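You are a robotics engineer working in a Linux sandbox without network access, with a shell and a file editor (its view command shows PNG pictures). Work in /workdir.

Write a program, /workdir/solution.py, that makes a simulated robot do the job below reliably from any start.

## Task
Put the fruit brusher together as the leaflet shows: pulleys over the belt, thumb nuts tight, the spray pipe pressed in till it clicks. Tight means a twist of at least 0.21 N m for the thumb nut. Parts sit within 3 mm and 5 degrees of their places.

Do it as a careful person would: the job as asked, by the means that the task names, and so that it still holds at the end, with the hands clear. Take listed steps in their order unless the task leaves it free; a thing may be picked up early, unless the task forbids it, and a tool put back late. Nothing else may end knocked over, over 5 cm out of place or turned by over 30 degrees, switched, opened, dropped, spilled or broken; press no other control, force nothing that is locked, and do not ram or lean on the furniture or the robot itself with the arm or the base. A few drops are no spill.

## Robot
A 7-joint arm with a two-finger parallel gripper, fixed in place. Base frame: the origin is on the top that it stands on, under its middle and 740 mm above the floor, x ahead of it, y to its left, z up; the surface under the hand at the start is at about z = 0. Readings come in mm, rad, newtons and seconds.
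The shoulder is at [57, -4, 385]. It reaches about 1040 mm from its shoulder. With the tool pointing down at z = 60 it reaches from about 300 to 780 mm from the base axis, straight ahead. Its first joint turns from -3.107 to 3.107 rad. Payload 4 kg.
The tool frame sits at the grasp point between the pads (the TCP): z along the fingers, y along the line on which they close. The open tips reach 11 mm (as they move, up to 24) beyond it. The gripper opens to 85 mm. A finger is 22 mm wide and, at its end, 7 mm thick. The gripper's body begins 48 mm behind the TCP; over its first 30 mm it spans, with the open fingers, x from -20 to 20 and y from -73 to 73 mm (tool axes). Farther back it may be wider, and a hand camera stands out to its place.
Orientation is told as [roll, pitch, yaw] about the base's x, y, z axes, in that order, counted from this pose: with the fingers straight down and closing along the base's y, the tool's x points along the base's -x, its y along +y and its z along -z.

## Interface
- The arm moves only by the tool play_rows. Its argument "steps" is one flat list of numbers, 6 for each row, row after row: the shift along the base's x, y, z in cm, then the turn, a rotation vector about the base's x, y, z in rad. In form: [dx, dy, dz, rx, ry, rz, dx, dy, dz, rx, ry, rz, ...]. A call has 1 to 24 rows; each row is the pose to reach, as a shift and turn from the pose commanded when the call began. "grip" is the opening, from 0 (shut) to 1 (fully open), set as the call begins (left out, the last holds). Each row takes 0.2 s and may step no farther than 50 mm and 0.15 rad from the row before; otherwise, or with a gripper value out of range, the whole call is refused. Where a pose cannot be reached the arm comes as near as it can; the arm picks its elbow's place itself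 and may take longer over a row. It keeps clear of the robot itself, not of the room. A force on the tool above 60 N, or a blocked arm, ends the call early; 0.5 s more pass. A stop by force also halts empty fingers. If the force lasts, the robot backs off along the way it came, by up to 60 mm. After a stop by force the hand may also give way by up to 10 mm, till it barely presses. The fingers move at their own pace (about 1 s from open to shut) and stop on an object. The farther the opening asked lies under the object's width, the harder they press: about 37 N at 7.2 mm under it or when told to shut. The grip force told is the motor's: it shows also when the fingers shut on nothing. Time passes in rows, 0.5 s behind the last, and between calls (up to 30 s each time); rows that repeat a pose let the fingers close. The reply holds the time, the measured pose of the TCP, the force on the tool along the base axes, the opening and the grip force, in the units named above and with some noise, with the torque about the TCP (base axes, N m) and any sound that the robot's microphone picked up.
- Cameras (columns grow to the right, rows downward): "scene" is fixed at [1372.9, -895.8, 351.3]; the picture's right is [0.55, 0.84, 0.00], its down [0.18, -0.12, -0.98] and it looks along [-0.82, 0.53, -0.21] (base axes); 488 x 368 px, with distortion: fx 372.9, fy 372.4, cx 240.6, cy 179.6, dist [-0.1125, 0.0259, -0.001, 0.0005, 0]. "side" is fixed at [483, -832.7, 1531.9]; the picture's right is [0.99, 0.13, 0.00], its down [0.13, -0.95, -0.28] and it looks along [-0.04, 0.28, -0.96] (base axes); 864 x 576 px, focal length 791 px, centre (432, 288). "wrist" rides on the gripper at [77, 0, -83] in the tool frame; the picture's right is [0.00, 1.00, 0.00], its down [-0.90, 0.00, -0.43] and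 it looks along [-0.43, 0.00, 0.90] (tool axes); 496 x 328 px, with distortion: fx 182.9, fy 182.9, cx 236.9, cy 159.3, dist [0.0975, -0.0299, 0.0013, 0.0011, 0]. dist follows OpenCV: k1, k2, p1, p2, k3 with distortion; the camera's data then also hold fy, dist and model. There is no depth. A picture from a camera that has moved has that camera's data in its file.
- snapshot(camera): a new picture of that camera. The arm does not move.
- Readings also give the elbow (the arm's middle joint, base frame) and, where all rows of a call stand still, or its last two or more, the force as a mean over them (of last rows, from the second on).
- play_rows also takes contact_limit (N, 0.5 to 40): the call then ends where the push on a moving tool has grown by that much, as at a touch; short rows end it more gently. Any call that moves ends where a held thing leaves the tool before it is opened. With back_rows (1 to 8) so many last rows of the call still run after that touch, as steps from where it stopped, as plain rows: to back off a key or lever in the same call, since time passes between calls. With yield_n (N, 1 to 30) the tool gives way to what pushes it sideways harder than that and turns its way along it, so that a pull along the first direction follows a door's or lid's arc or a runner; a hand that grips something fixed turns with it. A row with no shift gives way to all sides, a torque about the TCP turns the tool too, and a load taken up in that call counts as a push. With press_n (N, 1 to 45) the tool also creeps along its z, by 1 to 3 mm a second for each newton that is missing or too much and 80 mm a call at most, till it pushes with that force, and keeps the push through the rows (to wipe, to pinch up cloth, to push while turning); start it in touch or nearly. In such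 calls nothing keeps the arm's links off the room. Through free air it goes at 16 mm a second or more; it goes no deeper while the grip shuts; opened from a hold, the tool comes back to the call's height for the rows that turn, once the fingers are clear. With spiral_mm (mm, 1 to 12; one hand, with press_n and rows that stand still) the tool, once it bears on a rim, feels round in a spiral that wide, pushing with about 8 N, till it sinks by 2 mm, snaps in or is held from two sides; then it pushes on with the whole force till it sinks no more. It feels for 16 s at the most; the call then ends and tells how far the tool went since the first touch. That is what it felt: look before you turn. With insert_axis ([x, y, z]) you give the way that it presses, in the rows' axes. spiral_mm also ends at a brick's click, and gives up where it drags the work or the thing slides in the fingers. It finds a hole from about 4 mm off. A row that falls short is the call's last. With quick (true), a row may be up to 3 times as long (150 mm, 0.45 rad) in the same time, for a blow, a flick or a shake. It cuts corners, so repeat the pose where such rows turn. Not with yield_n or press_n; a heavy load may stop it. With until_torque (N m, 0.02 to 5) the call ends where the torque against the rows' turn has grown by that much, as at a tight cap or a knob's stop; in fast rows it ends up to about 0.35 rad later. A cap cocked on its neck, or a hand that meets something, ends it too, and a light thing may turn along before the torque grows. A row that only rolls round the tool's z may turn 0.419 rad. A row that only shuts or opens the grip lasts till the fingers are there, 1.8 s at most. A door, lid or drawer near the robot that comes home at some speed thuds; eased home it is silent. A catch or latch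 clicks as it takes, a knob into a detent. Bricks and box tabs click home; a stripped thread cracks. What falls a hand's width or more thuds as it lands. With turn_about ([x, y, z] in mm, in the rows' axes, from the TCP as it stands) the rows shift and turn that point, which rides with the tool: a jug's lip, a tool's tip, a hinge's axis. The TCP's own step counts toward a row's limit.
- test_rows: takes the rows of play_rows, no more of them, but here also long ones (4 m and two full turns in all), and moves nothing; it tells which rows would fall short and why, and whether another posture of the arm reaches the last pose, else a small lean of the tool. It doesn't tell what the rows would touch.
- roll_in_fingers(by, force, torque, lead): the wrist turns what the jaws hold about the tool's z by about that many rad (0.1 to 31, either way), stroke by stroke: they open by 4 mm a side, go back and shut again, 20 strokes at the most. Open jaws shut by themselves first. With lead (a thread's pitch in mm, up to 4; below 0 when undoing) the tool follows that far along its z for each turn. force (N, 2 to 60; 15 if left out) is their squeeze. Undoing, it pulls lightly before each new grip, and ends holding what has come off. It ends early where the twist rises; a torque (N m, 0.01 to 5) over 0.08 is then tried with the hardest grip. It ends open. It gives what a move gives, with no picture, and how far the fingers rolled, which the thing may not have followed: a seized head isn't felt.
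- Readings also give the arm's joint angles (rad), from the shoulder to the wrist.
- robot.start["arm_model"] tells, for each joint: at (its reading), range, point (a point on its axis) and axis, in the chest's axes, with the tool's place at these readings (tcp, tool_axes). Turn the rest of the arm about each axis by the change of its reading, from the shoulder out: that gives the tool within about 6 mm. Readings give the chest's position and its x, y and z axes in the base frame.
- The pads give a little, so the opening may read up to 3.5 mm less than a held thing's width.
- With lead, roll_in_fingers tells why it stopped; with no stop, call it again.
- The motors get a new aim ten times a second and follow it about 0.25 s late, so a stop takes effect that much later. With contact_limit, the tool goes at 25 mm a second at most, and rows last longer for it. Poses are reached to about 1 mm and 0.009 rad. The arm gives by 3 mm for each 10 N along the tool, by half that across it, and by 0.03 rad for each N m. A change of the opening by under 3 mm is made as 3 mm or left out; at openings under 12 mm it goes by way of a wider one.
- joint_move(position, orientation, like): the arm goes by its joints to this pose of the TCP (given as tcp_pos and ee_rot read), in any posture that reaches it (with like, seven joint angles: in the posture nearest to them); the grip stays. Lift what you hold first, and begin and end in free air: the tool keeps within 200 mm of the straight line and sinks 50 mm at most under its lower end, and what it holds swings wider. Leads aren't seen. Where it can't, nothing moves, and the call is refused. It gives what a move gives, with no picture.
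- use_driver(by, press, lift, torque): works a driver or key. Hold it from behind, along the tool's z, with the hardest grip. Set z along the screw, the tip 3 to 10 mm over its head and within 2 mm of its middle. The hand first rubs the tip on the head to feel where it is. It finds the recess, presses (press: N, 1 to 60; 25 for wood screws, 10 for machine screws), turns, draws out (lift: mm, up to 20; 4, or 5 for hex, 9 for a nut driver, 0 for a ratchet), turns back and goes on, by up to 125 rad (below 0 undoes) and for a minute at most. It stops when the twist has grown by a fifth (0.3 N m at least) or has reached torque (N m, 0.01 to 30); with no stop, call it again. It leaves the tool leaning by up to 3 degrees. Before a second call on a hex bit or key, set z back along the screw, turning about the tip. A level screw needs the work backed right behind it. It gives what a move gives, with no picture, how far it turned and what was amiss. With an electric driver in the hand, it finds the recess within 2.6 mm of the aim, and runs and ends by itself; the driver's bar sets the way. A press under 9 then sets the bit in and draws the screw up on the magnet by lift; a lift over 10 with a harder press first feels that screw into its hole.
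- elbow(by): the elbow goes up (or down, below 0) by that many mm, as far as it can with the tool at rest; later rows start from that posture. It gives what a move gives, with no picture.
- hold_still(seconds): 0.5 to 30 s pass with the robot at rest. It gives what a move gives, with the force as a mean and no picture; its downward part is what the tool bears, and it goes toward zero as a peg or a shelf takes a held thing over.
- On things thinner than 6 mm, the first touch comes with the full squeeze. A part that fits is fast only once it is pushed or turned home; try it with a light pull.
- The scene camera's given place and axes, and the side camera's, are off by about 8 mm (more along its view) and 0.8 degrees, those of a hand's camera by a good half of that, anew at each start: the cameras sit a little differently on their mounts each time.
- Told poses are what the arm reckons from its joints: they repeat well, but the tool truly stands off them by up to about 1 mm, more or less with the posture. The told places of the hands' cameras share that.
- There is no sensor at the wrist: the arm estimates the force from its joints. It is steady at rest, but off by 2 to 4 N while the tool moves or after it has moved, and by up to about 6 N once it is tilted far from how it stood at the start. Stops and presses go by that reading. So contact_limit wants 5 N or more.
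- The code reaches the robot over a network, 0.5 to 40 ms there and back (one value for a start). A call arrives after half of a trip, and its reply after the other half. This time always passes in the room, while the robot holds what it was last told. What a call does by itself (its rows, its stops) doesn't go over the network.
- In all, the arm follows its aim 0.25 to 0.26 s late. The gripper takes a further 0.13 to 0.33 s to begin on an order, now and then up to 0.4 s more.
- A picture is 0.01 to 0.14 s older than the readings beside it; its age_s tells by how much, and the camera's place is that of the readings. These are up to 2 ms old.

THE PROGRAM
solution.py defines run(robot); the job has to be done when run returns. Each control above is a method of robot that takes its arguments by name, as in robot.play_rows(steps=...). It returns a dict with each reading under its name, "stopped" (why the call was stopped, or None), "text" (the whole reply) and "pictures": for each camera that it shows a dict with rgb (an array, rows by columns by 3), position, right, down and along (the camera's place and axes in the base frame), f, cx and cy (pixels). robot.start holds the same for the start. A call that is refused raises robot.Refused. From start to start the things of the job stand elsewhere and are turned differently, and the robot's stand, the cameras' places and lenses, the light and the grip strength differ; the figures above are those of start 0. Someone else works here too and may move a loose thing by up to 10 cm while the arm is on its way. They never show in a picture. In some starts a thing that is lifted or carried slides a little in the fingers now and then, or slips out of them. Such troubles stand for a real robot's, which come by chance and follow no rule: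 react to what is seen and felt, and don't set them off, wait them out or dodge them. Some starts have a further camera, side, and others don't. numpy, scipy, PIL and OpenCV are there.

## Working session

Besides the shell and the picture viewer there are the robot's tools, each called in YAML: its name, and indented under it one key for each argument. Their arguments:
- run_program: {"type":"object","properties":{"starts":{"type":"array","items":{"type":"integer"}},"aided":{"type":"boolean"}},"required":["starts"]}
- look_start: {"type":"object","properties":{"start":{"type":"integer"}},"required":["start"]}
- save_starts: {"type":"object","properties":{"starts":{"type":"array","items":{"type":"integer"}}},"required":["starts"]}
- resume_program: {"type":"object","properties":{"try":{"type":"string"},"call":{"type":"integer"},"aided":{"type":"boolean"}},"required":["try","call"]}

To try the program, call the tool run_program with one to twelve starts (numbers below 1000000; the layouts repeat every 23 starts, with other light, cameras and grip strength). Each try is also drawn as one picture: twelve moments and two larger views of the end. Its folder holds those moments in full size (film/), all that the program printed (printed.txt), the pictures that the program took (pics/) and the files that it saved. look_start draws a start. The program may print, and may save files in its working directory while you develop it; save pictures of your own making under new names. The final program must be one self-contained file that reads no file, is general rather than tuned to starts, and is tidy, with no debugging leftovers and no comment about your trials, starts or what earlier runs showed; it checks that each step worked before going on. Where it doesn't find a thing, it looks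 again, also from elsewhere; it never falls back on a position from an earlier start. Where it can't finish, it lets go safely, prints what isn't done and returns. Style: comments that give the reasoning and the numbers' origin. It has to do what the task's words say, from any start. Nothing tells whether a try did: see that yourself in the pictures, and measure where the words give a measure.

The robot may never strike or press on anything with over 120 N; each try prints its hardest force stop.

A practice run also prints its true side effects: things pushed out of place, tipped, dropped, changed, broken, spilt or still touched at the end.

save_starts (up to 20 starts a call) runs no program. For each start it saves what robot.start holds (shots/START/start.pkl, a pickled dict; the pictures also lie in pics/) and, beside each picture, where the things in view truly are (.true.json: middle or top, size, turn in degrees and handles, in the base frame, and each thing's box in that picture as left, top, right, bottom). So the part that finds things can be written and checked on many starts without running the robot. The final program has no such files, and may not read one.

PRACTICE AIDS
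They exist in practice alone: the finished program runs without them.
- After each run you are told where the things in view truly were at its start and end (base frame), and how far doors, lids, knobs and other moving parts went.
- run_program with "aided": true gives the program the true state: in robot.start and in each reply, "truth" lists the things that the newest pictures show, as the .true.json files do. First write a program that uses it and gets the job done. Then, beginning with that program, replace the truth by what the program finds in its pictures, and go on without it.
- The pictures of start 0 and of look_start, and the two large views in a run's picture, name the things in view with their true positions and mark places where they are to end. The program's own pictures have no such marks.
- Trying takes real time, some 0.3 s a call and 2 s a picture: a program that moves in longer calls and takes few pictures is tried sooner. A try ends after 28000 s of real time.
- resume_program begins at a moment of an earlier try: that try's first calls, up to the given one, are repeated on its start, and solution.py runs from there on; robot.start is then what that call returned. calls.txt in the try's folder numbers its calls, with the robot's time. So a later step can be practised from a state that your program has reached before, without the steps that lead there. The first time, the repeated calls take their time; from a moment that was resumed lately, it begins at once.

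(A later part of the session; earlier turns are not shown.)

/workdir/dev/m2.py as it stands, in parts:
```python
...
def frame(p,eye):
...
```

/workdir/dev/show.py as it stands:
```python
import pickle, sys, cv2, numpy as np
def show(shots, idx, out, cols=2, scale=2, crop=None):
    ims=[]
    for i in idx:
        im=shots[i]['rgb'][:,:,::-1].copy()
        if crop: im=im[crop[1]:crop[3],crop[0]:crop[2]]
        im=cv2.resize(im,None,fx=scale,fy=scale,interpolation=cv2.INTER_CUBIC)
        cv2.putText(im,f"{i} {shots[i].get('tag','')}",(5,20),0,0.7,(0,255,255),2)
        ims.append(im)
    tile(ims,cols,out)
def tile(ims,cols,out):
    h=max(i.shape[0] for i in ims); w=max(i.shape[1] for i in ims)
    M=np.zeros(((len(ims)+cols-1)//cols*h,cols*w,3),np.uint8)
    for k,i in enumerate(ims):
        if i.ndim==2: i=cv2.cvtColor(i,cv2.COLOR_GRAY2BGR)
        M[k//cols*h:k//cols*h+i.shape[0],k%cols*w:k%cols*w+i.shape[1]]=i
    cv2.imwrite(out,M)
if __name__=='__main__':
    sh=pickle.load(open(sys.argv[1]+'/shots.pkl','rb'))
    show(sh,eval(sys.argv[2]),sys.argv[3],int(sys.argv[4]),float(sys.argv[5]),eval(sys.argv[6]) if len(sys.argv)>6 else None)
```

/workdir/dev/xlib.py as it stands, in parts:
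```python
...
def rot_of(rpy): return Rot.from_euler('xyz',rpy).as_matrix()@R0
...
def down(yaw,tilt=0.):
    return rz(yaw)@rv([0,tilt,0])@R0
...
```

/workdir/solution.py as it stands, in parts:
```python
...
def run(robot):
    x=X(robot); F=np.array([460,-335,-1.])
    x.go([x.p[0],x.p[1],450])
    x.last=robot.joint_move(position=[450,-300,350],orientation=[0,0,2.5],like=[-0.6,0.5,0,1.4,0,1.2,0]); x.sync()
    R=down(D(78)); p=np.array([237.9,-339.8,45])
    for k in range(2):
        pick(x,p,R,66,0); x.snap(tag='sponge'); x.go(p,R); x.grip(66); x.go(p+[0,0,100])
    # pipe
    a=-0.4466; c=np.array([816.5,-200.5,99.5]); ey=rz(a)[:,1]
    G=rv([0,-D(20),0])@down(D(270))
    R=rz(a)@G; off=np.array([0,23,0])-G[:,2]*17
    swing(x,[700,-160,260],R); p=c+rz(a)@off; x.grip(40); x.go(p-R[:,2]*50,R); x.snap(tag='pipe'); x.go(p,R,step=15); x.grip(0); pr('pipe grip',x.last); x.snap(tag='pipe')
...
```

View /workdir/v/a.png

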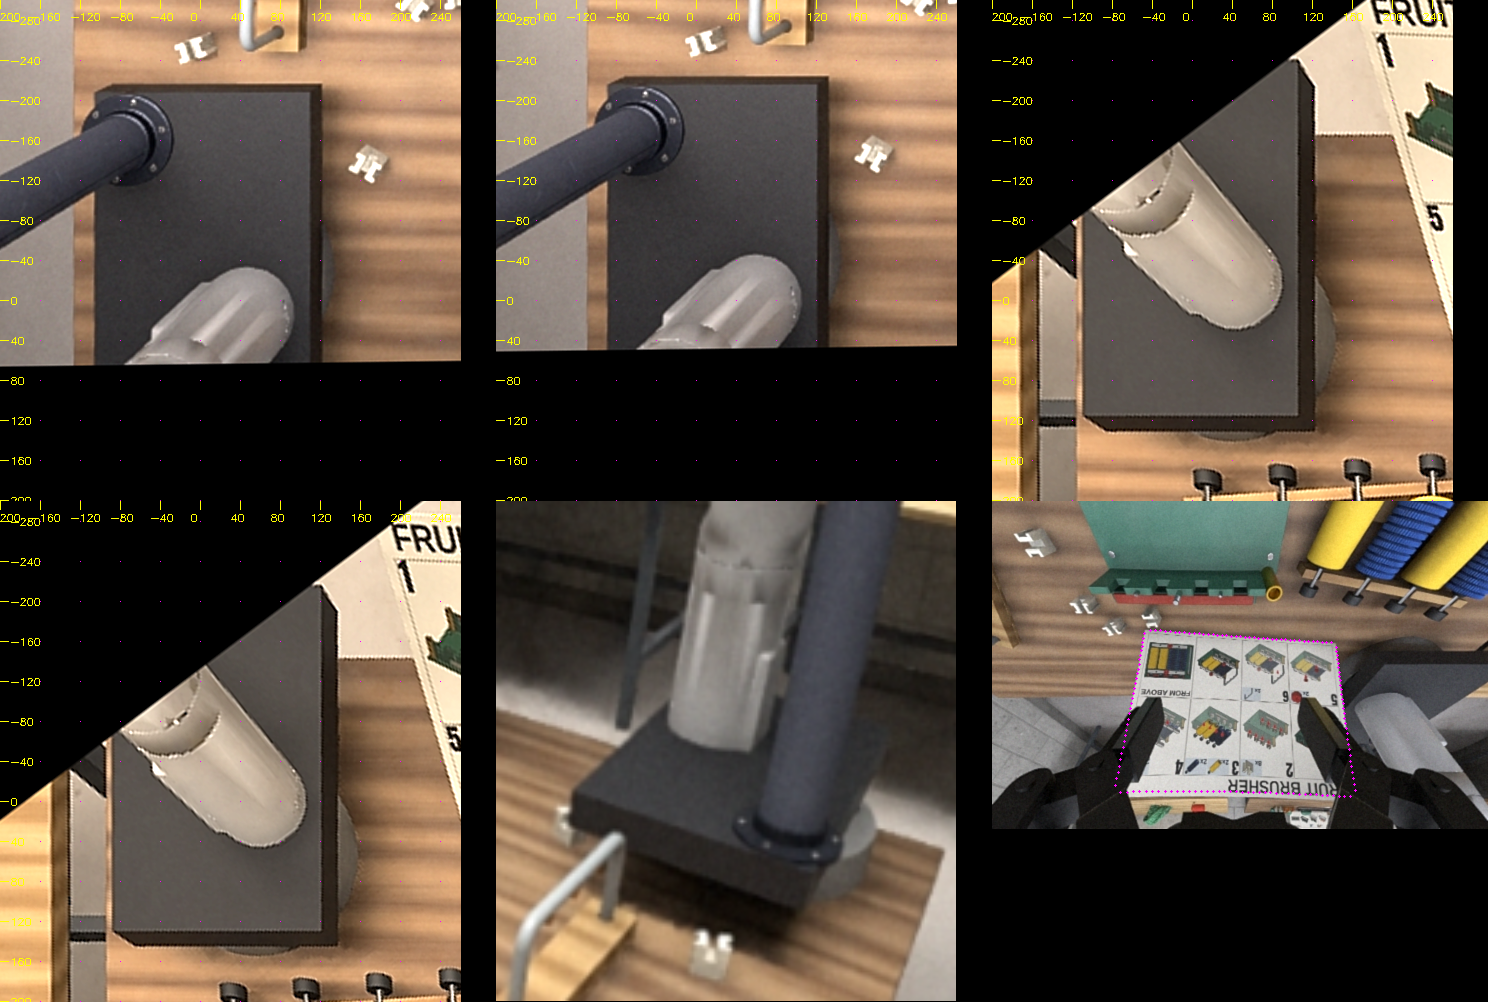

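View /workdir/v/b.png

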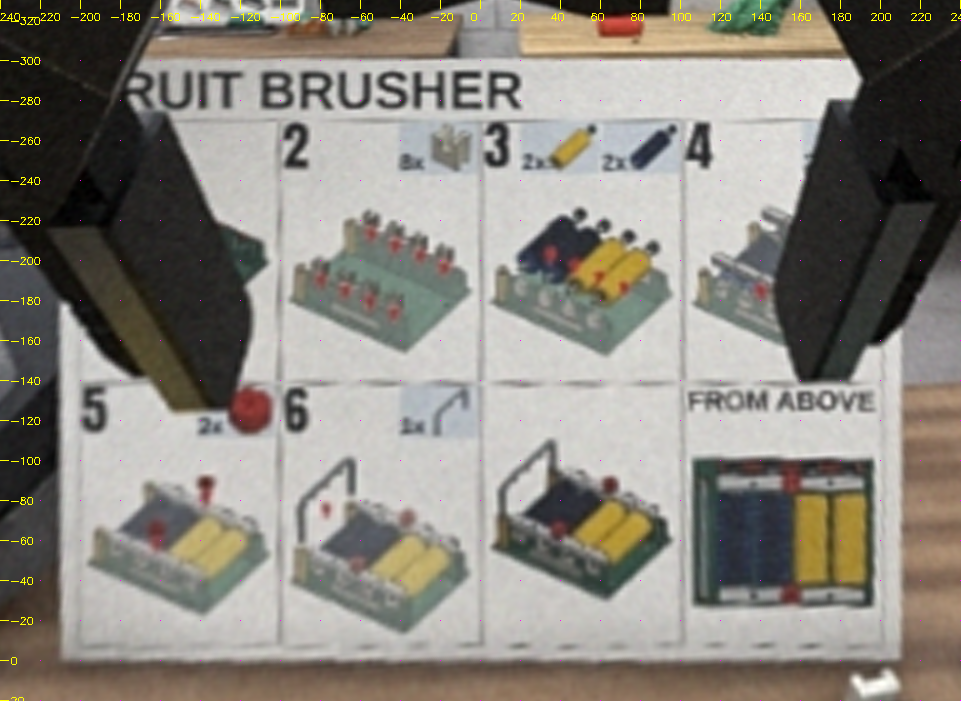

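```bash
mkdir -p /workdir/src; cd /workdir/src
cat > a_geometry.py <<'E'
"""Put the fruit brusher together as its leaflet shows.

Everything is found with the hand camera: colour gives a rough place, and a fit of
the thing's edges gives its pose.  The frame is screwed down and its shape is known,
so it also serves to calibrate the camera's mount.  Each part is looked at again just
before it is gripped, measured in the fingers against the frame just before it goes
in, and looked at once more after it is let go.

Units are mm, rad, N and N m.  Poses are 4 x 4 matrices in the base frame.  The sizes
of the parts and of the hand were measured in close-up pictures.
"""
import functools
import itertools
import math

import cv2
import numpy as np
from scipy.spatial.transform import Rotation

X, Y, Z = np.eye(3)
DEG = math.pi / 180


class Setback(Exception):
    """An attempt failed in a way that a new look and a new attempt may mend."""


class GiveUp(Exception):
    """The job cannot go on."""


# ---------------------------------------------------------------------------- geometry

def unit(v):
    v = np.asarray(v, float)
    return v / np.linalg.norm(v, axis=-1, keepdims=True)


def wrap(angle, period=2 * math.pi):
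    return (angle + period / 2) % period - period / 2


def rot(vector):
    return cv2.Rodrigues(np.asarray(vector, float))[0]


def rotvec(matrix):
    return Rotation.from_matrix(matrix[:3, :3]).as_rotvec()


def pose(position=(0, 0, 0), axes=np.eye(3)):
    result = np.eye(4)
    result[:3, :3], result[:3, 3] = axes, position
    return result


def shift(x, y, z):
    return pose((x, y, z))


def turn(axis, angle):
    return pose(axes=rot(axis * angle))


def upright(x, y, z, yaw):
    return pose((x, y, z), rot(Z * yaw))


def inverse(a):
    return pose(-a[:3, 3] @ a[:3, :3], a[:3, :3].T)


def apply(a, points):
    return np.asarray(points, float) @ a[:3, :3].T + a[:3, 3]


def orthonormal(axes):
    u, _, v = np.linalg.svd(axes)
    return u @ v


def yaw_of(a):
    return math.atan2(a[1, 0], a[0, 0])


def apart(a, b):
    """Distance and angle between two poses."""
    cosine = (np.sum(a[:3, :3] * b[:3, :3]) - 1) / 2
    return np.linalg.norm(a[:3, 3] - b[:3, 3]), math.acos(np.clip(cosine, -1, 1))


def straight(a, b, step=45.0, step_angle=0.14):
    """Poses on the straight way from a (left out) to b."""
    distance, angle = apart(a, b)
    count = max(1, math.ceil(max(distance / step, angle / step_angle)))
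    way, twist = b[:3, 3] - a[:3, 3], rotvec(b @ inverse(a))
    return [pose(a[:3, 3] + way * t, rot(twist * t) @ a[:3, :3])
            for t in np.arange(1, count + 1) / count]


def box(xs, ys, zs):
    """A solid as (pose, half sizes, is it round): a box between these bounds."""
    bounds = np.array([xs, ys, zs], float)
    return pose(bounds.mean(1)), np.ptp(bounds, axis=1) / 2, False


def rod(a, b, radius):
    """A solid cylinder from a to b."""
    a, b = np.array(a, float), np.array(b, float)
    along = unit(b - a)
    across = unit(np.cross(along, X if abs(along[0]) < 0.9 else Y))
    axes = np.column_stack([across, np.cross(along, across), along])
    return pose((a + b) / 2, axes), np.array([radius, radius, np.linalg.norm(b - a) / 2]), True


def moved(a, solids):
    return [(a @ place, half, is_round) for place, half, is_round in solids]


def skin(solids, step):
    """Points on the surfaces of the solids, at most about `step` apart."""
    result = []
    for place, half, is_round in solids:
        ticks = [np.linspace(-h, h, math.ceil(2 * h / step) + 1) for h in half]
        points = np.array(list(itertools.product(*ticks)))
        points = points[(np.abs(points) > half - 1e-6).any(1)]
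        if is_round:
            radius = np.hypot(points[:, 0], points[:, 1])
            points[:, :2] *= np.minimum(1, half[0] / np.maximum(radius, 1e-6))[:, None]
        result.append(apply(place, points))
    return np.concatenate(result)


class Solids:
    """Many boxes and cylinders, for tests of clearance and of what hides what."""

    def __init__(self, solids):
        self.centre = np.array([s[0][:3, 3] for s in solids])
        self.axes = np.array([s[0][:3, :3] for s in solids])
        self.half = np.array([s[1] for s in solids])
        self.round = np.array([s[2] for s in solids])
        self.extent = np.einsum("mij,mj->mi", np.abs(self.axes), self.half)

    def near(self, low, high):
        return np.flatnonzero(((self.centre + self.extent > low)
                               & (self.centre - self.extent < high)).all(1))

    def clearance(self, points, most=25.0):
        """Least distance of the points from the solids: below 0 inside, `most` at most."""
        least = most
        for i in self.near(points.min(0) - most, points.max(0) + most):
            out = np.abs((points - self.centre[i]) @ self.axes[i])
            if self.round[i]:
                out[:, 0] = np.hypot(out[:, 0], out[:, 1])
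                out[:, 1] = 0
            out -= self.half[i]
            worst = np.maximum(np.maximum(out[:, 0], out[:, 1]), out[:, 2])
            if worst.min() < 0:
                least = min(least, worst.min())
            elif worst.min() < least:
                least = min(least, np.linalg.norm(np.maximum(out[worst < least], 0), axis=1).min())
        return least

    def hide(self, points, eye, shrink=0.4):
        """Which points the solids hide from the eye.  Shrunk, they spare their own edges."""
        hidden = np.zeros(len(points), bool)
        if len(points) == 0:
            return hidden
        for i in self.near(np.minimum(points.min(0), eye), np.maximum(points.max(0), eye)):
            origin = (eye - self.centre[i]) @ self.axes[i]
            ray = (points - eye) @ self.axes[i] + 1e-9
            half = self.half[i] - shrink
            a, b = (-half - origin) / ray, (half - origin) / ray
            enter, leave = np.minimum(a, b), np.maximum(a, b)
            if self.round[i]:
                square = (ray[:, :2] ** 2).sum(1)
                middle = -(ray[:, :2] @ origin[:2]) / square
                spread = middle ** 2 - (origin[:2] @ origin[:2] - half[0] ** 2) / square
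                spread = np.sqrt(np.maximum(spread, 0))
                enter[:, :2], leave[:, :2] = (middle - spread)[:, None], (middle + spread)[:, None]
            enter, leave = enter.max(1), leave.min(1)
            hidden |= (leave > np.maximum(enter, 0)) & (enter < 1)
        return hidden
E
cat > b_arm.py <<'E'


# --------------------------------------------------------------------------- the robot

DOWN = np.diag([-1.0, 1.0, -1.0])  # the tool's axes when roll, pitch and yaw are 0
OPEN = 85.0                        # the widest opening
SHOULDER = np.array([60.0, 0.0, 385.0])
WRIST = 309.5                      # from the TCP back to the middle of the wrist
ARM_SPAN = 730.0                   # upper arm 421 plus forearm 314, short of dead straight
EASY_POSTURE = np.array([0.0, 0.5, 0.0, 1.4, 0.0, 1.2, 0.0])  # elbow up, wrist unwound

# The robot's own stand: foot, plate, the arm's column, and a pole with its flange.
STAND = [rod((15, 0, 0), (15, 0, 62), 138), box((-92, 123), (-120, 214), (60, 103)),
         rod((60, 0, 100), (60, 0, 430), 48), rod((-50, 167, 100), (-50, 167, 1300), 28),
         rod((-50, 167, 100), (-50, 167, 118), 46)]


def finger_tip(opening):
    """How far the tips reach beyond the TCP: they swing on links 57.5 long."""
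    return math.sqrt(57.5 ** 2 - (opening / 2 - 5.7) ** 2) - 33.0


def finger_solids(opening):
    """Both fingers in the tool's frame: pad, its backing, and the widening knuckle."""
    tip, inner = finger_tip(opening), opening / 2
    layers = [(11, 0, 7, 0, 37), (8, 7, 11, 6, 37), (14, 0, 22, 37, 47), (19.5, 0, 31, 47, 60)]
    return [box((-x, x), (side * (inner + near), side * (inner + far)), (tip - low, tip - high))
            for x, near, far, low, high in layers for side in (-1, 1)]


def body_solids(opening):
    """The rest of the hand: links, palm, barrel, camera, its counterpart, wrist module."""
    outer = min(opening / 2 + 40, 73)
    links = [box((-20, 20), (side * opening / 2, side * outer), (finger_tip(opening) - 60, -56))
             for side in (-1, 1)]
    return links + [box((-20, 20), (-40, 40), (-48, -56)), box((-20, 20), (-69, 69), (-56, -93)),
                    rod((0, 0, -93), (0, 0, -250), 40), box((66, 99), (-15, 15), (-118, -79)),
                    box((-58, -36), (-22, 22), (-121, -82)), box((30, 78), (-48, 48), (-170, -137))]


@functools.lru_cache(maxsize=None)
def hand_points(opening):
    """Points on the hand, close enough on the fingers that no pin fits between them."""
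    return np.concatenate([skin(finger_solids(opening), 6), skin(body_solids(opening), 11)])


def polar(tool):
    """A tool pose as bearing, radius and height about the first joint, twist and lean.

    The twist is 0 with the camera on the outer side, where the last joint is near 0.
    """
    x, y, z = tool[:3, 3] - SHOULDER * [1, 1, 0]
    bearing = math.atan2(y, x)
    axes = rot(Z * -bearing) @ tool[:3, :3]
    lean = np.cross(-Z, axes[:, 2])
    sine = np.linalg.norm(lean)
    lean *= math.atan2(sine, -axes[2, 2]) / max(sine, 1e-9)
    return np.array([bearing, math.hypot(x, y), z, yaw_of(rot(-lean) @ axes), lean[0], lean[1]])


def from_polar(values):
    bearing, radius, z, twist, lean_x, lean_y = values
    axes = rot(Z * bearing) @ rot([lean_x, lean_y, 0]) @ rot(Z * (twist + math.pi)) @ DOWN
    return pose((SHOULDER[0] + radius * math.cos(bearing), radius * math.sin(bearing), z), axes)


def wrist_span(tool):
    return np.linalg.norm(tool[:3, 3] - WRIST * tool[:3, 2] - SHOULDER)


class Kinematics:
    """Foresees the joint angles along a path, and with them where the arm's links go."""

    def __init__(self, start):
        model = start["arm_model"]
        chest = pose(start["chest position"], np.array(start["chest axes"]).T)
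        self.at = np.array(model["at"])
        self.low, self.high = np.array(model["range"]).T + [[0.06], [-0.06]]
        self.points = apply(chest, model["point"])
        self.axes = unit(model["axis"]) @ chest[:3, :3].T
        self.tool = chest @ pose(model["tcp"], orthonormal(np.array(model["tool_axes"]).T))

    def forward(self, joints):
        """The tool's pose, and each joint's point and axis."""
        matrix, offset = np.eye(3), np.zeros(3)
        points, axes = np.empty((7, 3)), np.empty((7, 3))
        for i, change in enumerate(joints - self.at):
            points[i], axes[i] = matrix @ self.points[i] + offset, matrix @ self.axes[i]
            matrix = matrix @ rot(self.axes[i] * change)
            offset = points[i] - matrix @ self.points[i]
        return pose(offset, matrix) @ self.tool, points, axes

    def solve(self, joints, goal):
        """The joints at a nearby pose, moved as little as may be, as the arm does; or None."""
        for _ in range(10):
            tool, points, axes = self.forward(joints)
            error = np.r_[(goal[:3, 3] - tool[:3, 3]) / 1000,
                          cv2.Rodrigues(goal[:3, :3] @ tool[:3, :3].T)[0].ravel()]
            if np.abs(error).max() < 0.001:
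                return joints
            jacobian = np.r_[np.cross(axes, tool[:3, 3] - points).T / 1000, axes.T]
            for _ in range(2):  # the second time without the joints that would pass their ends
                step = jacobian.T @ np.linalg.solve(jacobian @ jacobian.T + 1e-5 * np.eye(6), error)
                stuck = (((joints <= self.low) & (step < 0)) | ((joints >= self.high) & (step > 0)))
                if not stuck.any():
                    break
                jacobian[:, stuck] = 0
            step *= min(1, 0.3 / max(np.abs(step).max(), 1e-9))
            joints = np.clip(joints + step, self.low, self.high)
        return None

    def link_points(self, joints):
        """Middles of balls (radius LINK_RADIUS) that cover the upper arm, forearm and wrist."""
        _, points, _ = self.forward(joints)
        shoulder, elbow, wrist, flange = points[[1, 3, 5, 6]]
        return np.r_[np.linspace(shoulder, elbow, 12)[4:], np.linspace(elbow, wrist, 9),
                     np.linspace(wrist, flange, 6)[:2]]


LINK_RADIUS = 50.0


class Arm:
    """Moves the robot and keeps count of its commanded pose, which the rows start from."""

    def __init__(self, robot):
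        self.robot = robot
        self.kinematics = Kinematics(robot.start)
        self.heard = []
        self.read(robot.start)
        self.aim = self.tool
        self.opening = self.width

    def read(self, reply):
        self.reply = reply
        axes = Rotation.from_euler("xyz", reply["ee_rot"]).as_matrix() @ DOWN
        self.tool = pose(reply["tcp_pos"], axes)
        self.joints = np.array(reply["joint angles"], float)
        self.width = reply["grip_width"]
        self.heard += [line for line in reply["text"].splitlines() if line.startswith("heard")]

    def play(self, path, **options):
        """Run the poses as rows.  Gives why the call stopped, or None."""
        for first in range(0, len(path), 24):
            rows = path[first:first + 24]
            steps = [np.r_[(row[:3, 3] - self.aim[:3, 3]) / 10, rotvec(row @ inverse(self.aim))]
                     for row in rows]
            self.read(self.robot.play_rows(steps=np.ravel(steps).tolist(), **options))
            why = self.reply["stopped"]
            if not why and "out of reach" in self.reply["text"]:
                why = "out of reach"
            if why:
                self.aim = self.tool
                return why
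            self.aim = rows[-1]
        return None

    def follow(self, path):
        """Go along a path through free air and come to rest at its end."""
        why = self.play(path + path[-1:])
        if why:
            raise Setback(why)
        # In free air the tool rests within 1 mm of its aim, so more is an error of count.
        distance, angle = apart(self.tool, self.aim)
        if distance > 1.5 or angle > 0.015:
            self.aim = self.tool

    def go(self, goal, step=45.0):
        self.follow(straight(self.aim, goal, step))

    def feel(self, path, force):
        """Go slowly along a path; True if a touch of that force ended it early."""
        why = self.play(path, contact_limit=force)
        if why and "force on the tool" not in why:
            raise Setback(why)
        return bool(why)

    def grip(self, opening):
        self.opening = opening
        self.play([self.aim], grip=opening / OPEN)

    def ease_posture(self):
        """Bring the elbow up and the joints away from their ends, with the tool high and free."""
        like = EASY_POSTURE + np.eye(7)[0] * polar(self.aim)[0]
        like[6] = self.twist()
        angles = Rotation.from_matrix(self.aim[:3, :3] @ DOWN).as_euler("xyz")
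        try:
            self.read(self.robot.joint_move(position=self.aim[:3, 3].tolist(),
                                            orientation=angles.tolist(), like=like.tolist()))
        except self.robot.Refused as refusal:
            raise Setback(str(refusal))
        self.aim = self.tool

    def twist(self):
        return unwound_twist(self.aim, self.joints)


def unwound_twist(tool, joints):
    """The polar twist, counted on past half a turn on the side where the last joint is."""
    return joints[6] + wrap(polar(tool)[3] - joints[6])


def swing(start, joints, goal, rise):
    """A path round the first joint from start to goal, arching `rise` over the direct one."""
    a, b = polar(start), polar(goal)
    a[3] = unwound_twist(start, joints)
    t = np.linspace(0, 1, 81)
    values = a + t[:, None] * (b - a)
    if rise:
        # Straight up, over at one height, and straight down.
        values[:, 2] = max(a[2], b[2]) + rise
    dense = [from_polar(v) for v in values]
    if rise:
        dense = straight(start, dense[0], 9) + dense + straight(dense[-1], goal, 9)
    path, last = [], start
    for here, then in zip(dense, dense[1:] + [None]):
        if then is None or np.any(np.array(apart(last, then)) > (47, 0.145)):
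            path.append(here)
            last = here
    return path
E
cat > c_camera.py <<'E'


# -------------------------------------------------------------------------- the camera

CAMERA = np.array([77.0, 0.0, -83.0])  # its place in the tool's frame
# The middle of the part of the picture that the fingers leave free, as a ray in tool axes.
SIGHT = np.array([-math.sin(12 * DEG), 0.0, math.cos(12 * DEG)])


class View:
    """One picture of the hand camera.  `mount` corrects the camera's told pose."""

    def __init__(self, picture, tool, opening, mount):
        self.rgb = np.asarray(picture["rgb"], np.float32)
        axes = np.column_stack([picture["right"], picture["down"], picture["along"]])
        self.told = pose(picture["position"], orthonormal(axes))
        self.focal = np.array([picture["f"], picture.get("fy", picture["f"])])
        self.middle = np.array([picture["cx"], picture["cy"]])
        self.distortion = np.array(picture.get("dist", np.zeros(5)), float)
        self.tool, self.mount = tool, mount
        # The hand's outline in the picture, with 3 pixels to spare.
        mask = np.zeros(self.rgb.shape[:2], np.uint8)
        for solid in finger_solids(opening) + body_solids(opening)[:4]:
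            local = apply(inverse(self.camera) @ tool, skin([solid], 12))
            local = local[local[:, 2] > 0.45 * np.hypot(local[:, 0], local[:, 1])]
            outline = cv2.convexHull(self.pixels(local).astype(np.float32))
            if outline is not None:
                cv2.fillConvexPoly(mask, outline.round().astype(np.int32), 1)
        mask[[0, -1]] = mask[:, [0, -1]] = 1
        self.free = cv2.dilate(mask, np.ones((7, 7), np.uint8)) == 0

    @property
    def camera(self):
        return self.told @ self.mount

    @property
    def eye(self):
        return self.camera[:3, 3]

    def pixels(self, local):
        """Where points in the camera's own axes show (OpenCV's model of the lens)."""
        depth = np.maximum(local[..., 2], 1e-3)
        x, y = local[..., 0] / depth, local[..., 1] / depth
        k1, k2, p1, p2, k3 = self.distortion
        square = np.minimum(x * x + y * y, 3.0)  # the model folds back beyond the corners
        gain = 1 + square * (k1 + square * (k2 + square * k3))
        return np.stack([x * gain + 2 * p1 * x * y + p2 * (square + 2 * x * x),
                         y * gain + p1 * (square + 2 * y * y) + 2 * p2 * x * y],
                        -1) * self.focal + self.middle

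    def project(self, points):
        return self.pixels(apply(inverse(self.camera), points))

    def lookup(self, image, pixels):
        """Nearest values of a picture-sized array; what lies outside gets the border's."""
        column = np.clip(pixels[..., 0] + 0.5, 0, image.shape[1] - 1).astype(int)
        row = np.clip(pixels[..., 1] + 0.5, 0, image.shape[0] - 1).astype(int)
        return image[row, column]

    def sees(self, points):
        return self.lookup(self.free, self.project(points))

    @functools.cached_property
    def gradients(self):
        """Products of the colour gradients (xx, xy, yy), which tell an edge's direction."""
        smooth = cv2.GaussianBlur(self.rgb, (0, 0), 0.7)
        gx, gy = (cv2.Sobel(smooth, cv2.CV_32F, *order, scale=1 / 8) for order in ((1, 0), (0, 1)))
        return np.stack([(gx * gx).sum(2), (gx * gy).sum(2), (gy * gy).sum(2)], -1)

    def edges(self, shape, place, others=None):
        """The shape's visible edge points: places, pixels and normals in the picture."""
        eye = apply(inverse(place), self.eye)
        samples = shape.edges(eye)
        points = apply(place, samples[:, :3])
        keep = self.sees(points)
        keep[keep] = ~shape.opaque.hide(samples[keep, :3], eye)
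        if others is not None:
            keep[keep] = ~others.hide(points[keep], self.eye)
        points, tangents = points[keep], samples[keep, 3:] @ place[:3, :3].T
        # An edge that points at the camera has no direction in the picture.
        keep = np.abs((unit(points - self.eye) * tangents).sum(1)) < 0.95
        points, tangents = points[keep], tangents[keep]
        pixels = self.project(points)
        normals = unit(self.project(points + 0.3 * tangents) - pixels)[:, ::-1] * [1, -1]
        return points, pixels, normals

    def find_edges(self, pixels, normals, reach):
        """How far along each normal the nearest clear edge lies, and how strong it is."""
        steps = np.arange(-reach - 1, reach + 1.01, 0.5)
        line = pixels[:, None] + steps[None, :, None] * normals[:, None]
        sideways = (normals[:, ::-1] * [1, -1])[:, None]
        profile = sum(cv2.remap(self.rgb, (line + k * sideways).astype(np.float32), None,
                                cv2.INTER_CUBIC) for k in (-1, 0, 1)) / 3
        slope = np.linalg.norm(profile[:, 2:] - profile[:, :-2], axis=2)
        steps, inner = steps[2:-2], slope[:, 1:-1]
        merit = inner * (inner >= slope[:, :-2]) * (inner >= slope[:, 2:])
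        merit *= np.exp(-(steps / reach) ** 2)
        best, rows = merit.argmax(1), np.arange(len(pixels))
        a, b, c = (slope[rows, best + k] for k in range(3))
        offset = steps[best] + 0.25 * (a - c) / np.minimum(a + c - 2 * b, -1e-6)
        return offset, b * (merit.max(1) > 0)


EDGE = 9.0  # grey levels per pixel: above the camera's grain and the wood's figure


class Match:
    """A shape's edges in one view, held against the picture."""

    def __init__(self, view, shape, place, others, reach):
        self.points, pixels, normals = view.edges(shape, place, others)
        self.count = len(pixels)
        offset, strength = (view.find_edges(pixels, normals, reach) if self.count
                            else (np.zeros(0), np.zeros(0)))
        clear = strength > EDGE
        self.points, pixels, normals = self.points[clear], pixels[clear], normals[clear]
        self.offset = offset[clear]
        self.hits = int((np.abs(self.offset) < 0.8).sum())
        self.slope = np.stack([((view.project(self.points + 0.1 * axis) - pixels) * normals).sum(1)
                               for axis in (X, Y, Z)], 1) / 0.1

    def jacobian(self, frame):
        """Pixels along the normals per shift along and turn about the axes of `frame`."""
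        moment = np.cross(self.points - frame[:3, 3], self.slope)
        return np.c_[self.slope @ frame[:3, :3], moment @ frame[:3, :3]]


def robust_step(jacobian, offset, sigma, so_far, reach):
    """Least squares that discounts stray edges, with a prior of `sigma` on the whole change.

    An edge counts as good to half a pixel, since neighbours on one line err alike.
    """
    step, prior = np.zeros(len(sigma)), 0.25 / np.square(sigma)
    for _ in range(6):
        weight = 1 / (1 + ((offset - jacobian @ step) / (reach / 5)) ** 2)
        step = np.linalg.solve(jacobian.T @ (jacobian * weight[:, None]) + np.diag(prior),
                               jacobian.T @ (weight * offset) - prior * so_far)
    return step


def nudge(change):
    return pose(change[:3], rot(change[3:6]))


def fit(views, shape, place, sigma, others=None, reaches=(3, 2, 1.5), about=None):
    """Move a shape till its edges lie on those in the views.

    `sigma` tells how far it may shift along and turn about the axes of `about` (its own
    if left out).  Gives the pose and the share of the edge points that found an edge.
    """
    about = place if about is None else about
    local, change = inverse(about) @ place, np.zeros(6)
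    for reach in reaches:
        matches = [Match(view, shape, place, others, reach) for view in views]
        jacobian = np.concatenate([m.jacobian(about) for m in matches])
        offset = np.concatenate([m.offset for m in matches])
        step = robust_step(jacobian, offset, sigma, change, reach)
        change += step
        about = about @ nudge(step)
        place = about @ local
    return place, agreement(views, shape, place, others)


def agreement(views, shape, place, others=None):
    """The share of visible edge points that lie on an edge; low, too, if few are visible."""
    matches = [Match(view, shape, place, others, 1.5) for view in views]
    return sum(m.hits for m in matches) / max(sum(m.count for m in matches), 25)


def search(views, shape, places, span, others=None):
    """The best of these poses, each tried at level shifts of up to `span`, by edge strength."""
    pixel = min(np.linalg.norm(v.eye - places[0][:3, 3]) / v.focal[0] for v in views)
    ticks = np.linspace(-span, span, 2 * math.ceil(span / (1.3 * pixel)) + 1)
    shifts = np.array([(x, y, 0) for x in ticks for y in ticks])
    best, best_place = -1.0, places[0]
    for place in places:
        total, count = np.zeros(len(shifts)), 0
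        for view in views:
            points, pixels, normals = view.edges(shape, place, others)
            slopes = np.array([view.project(points + axis) - pixels for axis in (X, Y)])
            xx, xy, yy = np.moveaxis(view.lookup(
                view.gradients, pixels + np.einsum("sa,anp->snp", shifts[:, :2], slopes)), -1, 0)
            nx, ny = normals.T
            across = np.maximum(xx * nx * nx + 2 * xy * nx * ny + yy * ny * ny, 0)
            strength = np.sqrt(across) - 0.5 * np.sqrt(np.maximum(xx + yy - across, 0))
            total += (strength / (np.abs(strength) + 1.5 * EDGE)).sum(1)
            count += len(points)
        total /= max(count, 25)
        if total.max() > best:
            best, best_place = total.max(), pose(shifts[total.argmax()]) @ place
    return best_place, best


def calibrate(views, shape, place):
    """Fit a fixed shape's pose and the camera's mount together.  Changes the mount in place.

    The mount is told to about 5 mm and 0.5 degrees.  Each view may also be off by the 0.4 mm
    that the arm's own reckoning differs with its posture.
    """
    sigma = np.r_[10, 10, 3, 0.005, 0.005, 0.1, [5] * 3, [0.01] * 3, [0.4] * 3 * len(views)]
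    change, mount = np.zeros(len(sigma)), views[0].mount
    for reach in (7, 5, 3, 2, 1.5, 1.5):
        rows, offsets = [], []
        for i, view in enumerate(views):
            match = Match(view, shape, pose(change[12:].reshape(-1, 3)[i]) @ place, None, reach)
            own = np.zeros((len(match.offset), len(views), 3))
            own[:, i] = match.slope
            rows.append(np.c_[match.jacobian(place), -match.jacobian(view.camera),
                              own.reshape(len(own), 3 * len(views))])
            offsets.append(match.offset)
        step = robust_step(np.concatenate(rows), np.concatenate(offsets), sigma, change, reach)
        change += step
        place = place @ nudge(step)
        mount[:] = mount @ nudge(step[6:])
    return place
E
cat > d_shapes.py <<'E'


# ---------------------------------------------------------------------------- the parts

def line(a, b, count):
    """Edge samples (place and direction) on a straight edge."""
    a, b = np.array(a, float), np.array(b, float)
    t = (np.arange(count)[:, None] + 1) / (count + 1)
    return np.c_[a + t * (b - a), np.tile(unit(b - a), (count, 1))]


def ring(centre, radius, count, first=X, second=Y):
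    angle = np.arange(count)[:, None] * 2 * math.pi / count
    return np.c_[centre + radius * (np.cos(angle) * first + np.sin(angle) * second),
                 np.cos(angle) * second - np.sin(angle) * first]


def flanks(a, b, radius, count, eye):
    """Edge samples on the two lines along which the eye sees a cylinder's outline."""
    a, b = np.array(a, float), np.array(b, float)
    along = unit(b - a)
    toward = eye - a - along * ((eye - a) @ along)
    cosine = min(radius / max(np.linalg.norm(toward), 1e-6), 1.0)
    toward = unit(toward + 1e-9)
    sideways = np.cross(along, toward) * math.sqrt(1 - cosine ** 2)
    offsets = [radius * (cosine * toward + side * sideways) for side in (-1, 1)]
    return np.concatenate([line(a + offset, b + offset, count) for offset in offsets])


def mirrored(edges, signs=((1, 1, 1), (-1, 1, 1), (1, -1, 1), (-1, -1, 1))):
    """The edges of one quarter, repeated in the other three."""
    return [edge * np.tile(sign, 2) for edge in edges for sign in signs]


class Shape:
    """What a thing looks like and what room it takes, in its own frame."""

    def __init__(self, name, solids, sharp, cylinders=(), room=None, colour="pale"):
        self.name, self.colour, self.cylinders = name, colour, cylinders
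        self.solids = solids
        self.opaque = Solids(solids)
        self.room = solids if room is None else room  # a plainer hull, for clearance
        self.sharp = np.concatenate(sharp)

    @functools.cached_property
    def points(self):
        return skin(self.room, 7)

    def edges(self, eye):
        return np.concatenate([self.sharp] + [flanks(*c, eye) for c in self.cylinders])


# The frame's origin is on the table between its two studs; y points to the belt, and the
# sockets for the pipe are at -x.
NOTCHES = (-87.0, -29.0, 29.0, 87.0)
WALL_Y, WALL_TOP, NOTCH_FLOOR = 85.0, 75.0, 45.0
STUD_TOP, SOCKET_X, SOCKET_TOP = 105.3, -134.0, 79.5


def frame_shape():
    solids, sharp, cylinders = [box((-149, 124), (-102, 121), (0, 6.4))], [], []
    ends = [-122] + [x + side * 10.5 for x in NOTCHES for side in (-1, 1)] + [122]
    for y in (-WALL_Y, WALL_Y):
        faces = (y - 5, y + 5)
        solids.append(box((-122, 122), faces, (0, NOTCH_FLOOR)))
        for a, b in zip(ends[::2], ends[1::2]):  # the five teeth, with 1.9 mm chamfers
            solids.append(box((a, b), faces, (NOTCH_FLOOR - 1, WALL_TOP)))
            for face in faces:
                sharp.append(line((a + 2, face, WALL_TOP), (b - 2, face, WALL_TOP), 6))
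                sharp += [line((x, face, NOTCH_FLOOR), (x, face, WALL_TOP - 3), 4) for x in (a, b)]
            for x in (a + 1.9 * (a > -122), b - 1.9 * (b < 122)):
                sharp.append(line((x, faces[0], WALL_TOP), (x, faces[1], WALL_TOP), 2))
        for x in NOTCHES:
            for side in (-1, 1):
                sharp.append(line((x - 10.5, y + 5 * side, NOTCH_FLOOR),
                                  (x + 10.5, y + 5 * side, NOTCH_FLOOR), 4))
        for face in faces:
            sharp.append(line((-122, face, 6.4), (122, face, 6.4), 16))
            sharp.append(line((122, face, 6.4), (122, face, NOTCH_FLOOR), 5))
        socket = (SOCKET_X, y, 10), (SOCKET_X, y, SOCKET_TOP)
        solids += [rod(*socket, 11), rod((0, y, WALL_TOP), (0, y, STUD_TOP), 4)]
        solids += [rod((x, y, WALL_TOP), (x, y, 86.3), 3) for x in (-58, 58)]
        sharp += [ring(socket[1], 11, 16), ring(socket[1], 8.3, 12), ring((0, y, STUD_TOP), 3, 8)]
        sharp += [ring((x, math.copysign(60, y), 7.4), 4.2, 6) for x in (-135.2, 110)]  # screws
        cylinders += [(*socket, 11, 6), ((0, y, 92), (0, y, STUD_TOP - 2), 4, 4)]
    solids.append(box((-110, 110), (102, 117), (0, 50.5)))  # the belt
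    for (x0, x1), (y0, y1), z, count in (((-149.2, 124.2), (-102.1, 121.2), 6.4, 18),
                                         ((-110, 110), (102, 117), 50.5, 3)):
        sharp += [line((x0, y, z), (x1, y, z), 20) for y in (y0, y1)]
        sharp += [line((x, y0, z), (x, y1, z), count) for x in (x0, x1)]
    return Shape("frame", solids, sharp, cylinders, colour="green")


def block_shape():
    """28 x 19 x 30 from its foot: grooves for the wall in its ends, a slot for the axle on top."""
    solids = [box((-10, 10), (-9.5, 9.5), (0, 16))]
    for sx in (-1, 1):
        solids.append(box((4.5 * sx, 10 * sx), (-9.5, 9.5), (0, 30)))
        solids += [box((9 * sx, 14 * sx), (5.5 * sy, 9.5 * sy), (0, 30)) for sy in (-1, 1)]
    quarter = [line((14, 9.5, 0), (14, 9.5, 30), 7), line((14, 5.5, 0), (14, 5.5, 30), 5),
               line((4.5, 9.5, 16), (4.5, 9.5, 29), 4), line((0, 9.5, 16), (4.5, 9.5, 16), 1),
               line((5.9, 0, 30), (5.9, 9.5, 30), 3), line((5, 9.5, 30), (14, 9.5, 30), 4),
               line((0, 9.5, 0), (14, 9.5, 0), 4)]
    for z in (0, 30):
        quarter += [line((14, 5.5, z), (14, 9.5, z), 1), line((10, 5.5, z), (14, 5.5, z), 1),
                    line((10, 0, z), (10, 5.5, z), 2)]
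    return Shape("bearing block", solids, mirrored(quarter),
                 room=[box((-14, 14), (-9.5, 9.5), (0, 30))])


def roller_shape(name, colour):
    """From the middle of its body, with y along the axle toward the pulley."""
    parts = [(-67.3, 67.3, 26), (-74, 74, 9), (-96, 102, 4), (102, 116, 13)]
    solids = [rod(Y * a, Y * b, radius) for a, b, radius in parts]
    sharp = [ring(Y * y, radius, count, X, Z) for y, radius, count in
             ((-67.3, 25, 28), (67.3, 25, 28), (-96, 3.7, 8), (102, 13, 16), (116, 13, 16))]
    cylinders = [(Y * -65, Y * 65, 26, 20), (Y * -96, Y * -75, 4, 6), (Y * 75, Y * 102, 4, 6),
                 (Y * 102, Y * 116, 13, 4)]
    return Shape(name, solids, sharp, cylinders, colour=colour)


def bar_shape():
    """220 x 20 x 16 from its foot, with holes for the stud and the two pins."""
    quarter = [line((110, 10, 0), (110, 10, 16), 2)]
    sharp = []
    for z in (0, 16):
        quarter += [line((0, 10, z), (110, 10, z), 14), line((110, 0, z), (110, 10, z), 3)]
        sharp += [ring((x, 0, z), radius, 10) for x, radius in ((-58, 3.9), (0, 4.7), (58, 3.9))]
    return Shape("clamp bar", [box((-110, 110), (-10, 10), (0, 16))], sharp + mirrored(quarter))


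def nut_shape():
    """An eight-sided knob, 29.7 across its flats (these face x and y), on a round collar."""
    corners = [16.1 * rot(Z * (k + 0.5) * 45 * DEG) @ X for k in range(9)]
    sharp = [ring((0, 0, 23), 3.9, 10), ring((0, 0, 0), 3.9, 10), ring((0, 0, 0), 11, 16)]
    for a, b in zip(corners, corners[1:]):
        sharp += [line(a + z * Z, b + z * Z, 4) for z in (9, 23)] + [line(a + 9 * Z, a + 23 * Z, 2)]
    collar = rod((0, 0, 0), (0, 0, 9.5), 11)
    slabs = [moved(turn(Z, k * 45 * DEG), [box((-14.85, 14.85), (-6.15, 6.15), (9, 23))])[0]
             for k in range(4)]
    return Shape("thumb nut", slabs + [collar], sharp,
                 room=[rod((0, 0, 0), (0, 0, 23), 15.5)], colour="red")


PIPE_LEG = 88.0  # from the crossbar's axis down to the legs' ends


def pipe_shape():
    """From the middle of its crossbar, which runs along y; legs and nozzles point down."""
    cylinders, solids = [((0, -66, 0), (0, 66, 0), 6, 24)], [rod((0, -85, 0), (0, 85, 0), 6)]
    for side in (-1, 1):
        leg = (0, side * WALL_Y, -18), (0, side * WALL_Y, -PIPE_LEG + 14)
        cylinders.append((*leg, 6, 12))
        solids.append(rod((0, side * WALL_Y, -6), (0, side * WALL_Y, -PIPE_LEG), 6))
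        for angle in np.arange(1, 5) * 18 * DEG:  # the bend, of radius 16.5
            at = np.array([0, side * (68.5 + 16.5 * math.cos(angle)), 16.5 * (math.sin(angle) - 1)])
            along = np.array([0, -side * math.sin(angle), math.cos(angle)])
            cylinders.append((at - along, at + along, 6, 1))
    nozzles = [((0, y, -7), (0, y, -16)) for y in (-45, 0, 45)]
    cylinders += [(*nozzle, 3.7, 2) for nozzle in nozzles]
    hiding = [rod((0, -70, 0), (0, 70, 0), 6)]
    hiding += [rod((0, y, -16), (0, y, -PIPE_LEG), 6) for y in (-WALL_Y, WALL_Y)]
    return Shape("spray pipe", hiding, [ring(end, 3, 4) for _, end in nozzles], cylinders,
                 room=solids + [rod(*nozzle, 4) for nozzle in nozzles])


LEAN = 60 * DEG


def on_leaflet(u, v):
    """A point of the leaflet's face, u to the right of its lower edge's middle and v up it."""
    return np.array([u, v * math.cos(LEAN), 4.7 + v * math.sin(LEAN)])


def leaflet_shape():
    """A board of 420 x 300 that leans back on a prop.  It faces -y."""
    corners = [on_leaflet(u, v) for u, v in ((-210, 0), (210, 0), (210, 300), (-210, 300))]
    sharp = [line(a, b, 30) for a, b in zip(corners, corners[1:] + corners[:1])]
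    board = moved(shift(0, 0, 4.7) @ turn(X, LEAN), [box((-210, 210), (0, 300), (-6, 0))])
    return Shape("leaflet", board, sharp, room=board + [box((-150, 150), (90, 230), (0, 140))])


FRAME, BLOCK, BAR, NUT = frame_shape(), block_shape(), bar_shape(), nut_shape()
BRUSH, SPONGE = roller_shape("brush roller", "blue"), roller_shape("sponge roller", "yellow")
PIPE, LEAFLET = pipe_shape(), leaflet_shape()
E
cat > ../dev/build.py <<'E'
import sys,glob
src=''.join(open(f).read() for f in sorted(glob.glob('/workdir/src/*.py')))
open('/workdir/dev/S.py','w').write(src)
for extra in sys.argv[1:]: src+='\n\n'+open(f'/workdir/dev/{extra}.py').read()
open('/workdir/solution.py','w').write(src)
E
cd ../dev; cat > vis.py <<'E'
import cv2, numpy as np, pickle
from show import tile
np.set_printoptions(precision=2,suppress=True,linewidth=200)
def draw(view,items,s=2,crop=None,text='',mask=False):
    im=np.clip(view.rgb,0,255).astype(np.uint8)[:,:,::-1].copy()
    if mask: im[~view.free]=im[~view.free]//2+np.array([60,0,0],np.uint8)
    uvs=[view.edges(*it)[1] for it in items]; o=np.zeros(2)
    if crop:
        m=view.project(items[0][1][:3,3]).round().astype(int); x0=np.clip(m[0]-crop,0,496-2*crop); y0=np.clip(m[1]-crop,0,328-2*crop); im=im[y0:y0+2*crop,x0:x0+2*crop]; o=np.array([x0,y0])
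    im=cv2.resize(im,None,fx=s,fy=s,interpolation=cv2.INTER_CUBIC)
    for k,uv in enumerate(uvs):
        for u,v in (uv-o+.5)*s-.5:
            p=(int(round(u)),int(round(v))); c=((255,0,255),(255,255,0))[k>0]
            if s>=2: cv2.circle(im,p,1,c,-1)
            elif 0<=p[0]<im.shape[1] and 0<=p[1]<im.shape[0]: im[p[1],p[0]]=c
    cv2.putText(im,text,(3,14),0,0.5,(0,255,255),1)
    return im
E
python build.py; cat > t1.py <<'E'
from S import *
from vis import *
from xlib import rot_of
import time
sh=pickle.load(open('../runs/006_start0/shots.pkl','rb')); mount=np.eye(4)
t=time.time(); V=[View(s,pose(s['tcp'],rot_of(s['rot'])),85,mount) for s in sh[:27:3]]; print(time.time()-t)
t=time.time(); F=calibrate(V,FRAME,upright(463,-332,0,0.02)); print(time.time()-t,F,mount[:3,3],rotvec(mount)*1000,[round(agreement([v],FRAME,F),2) for v in V])
sh=pickle.load(open('../runs/011_start0/shots.pkl','rb'))
W=[View(sh[i],pose(sh[i]['tcp'],rot_of(sh[i]['rot'])),w,mount) for i,w in ((0,19),(10,51.3),(14,29.7))]
tile([draw(v,[(FRAME,F)],mask=True,s=1.5) for v in V[:3]+W],2,'../v/a.png')
print(len(hand_points(30)))
E
python t1.py
```

```text
0.016933202743530273
0.1427478790283203 [[   1.      0.      0.    460.09]
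 [  -0.      1.     -0.   -334.78]
 [  -0.      0.      1.     -1.24]
 [   0.      0.      0.      1.  ]] [-1.37 -0.51  0.98] [ 2.34  3.48 -1.87] [0.9, 0.92, 0.94, 0.88, 0.79, 0.89, 0.8, 0.9, 0.91]
2184
```

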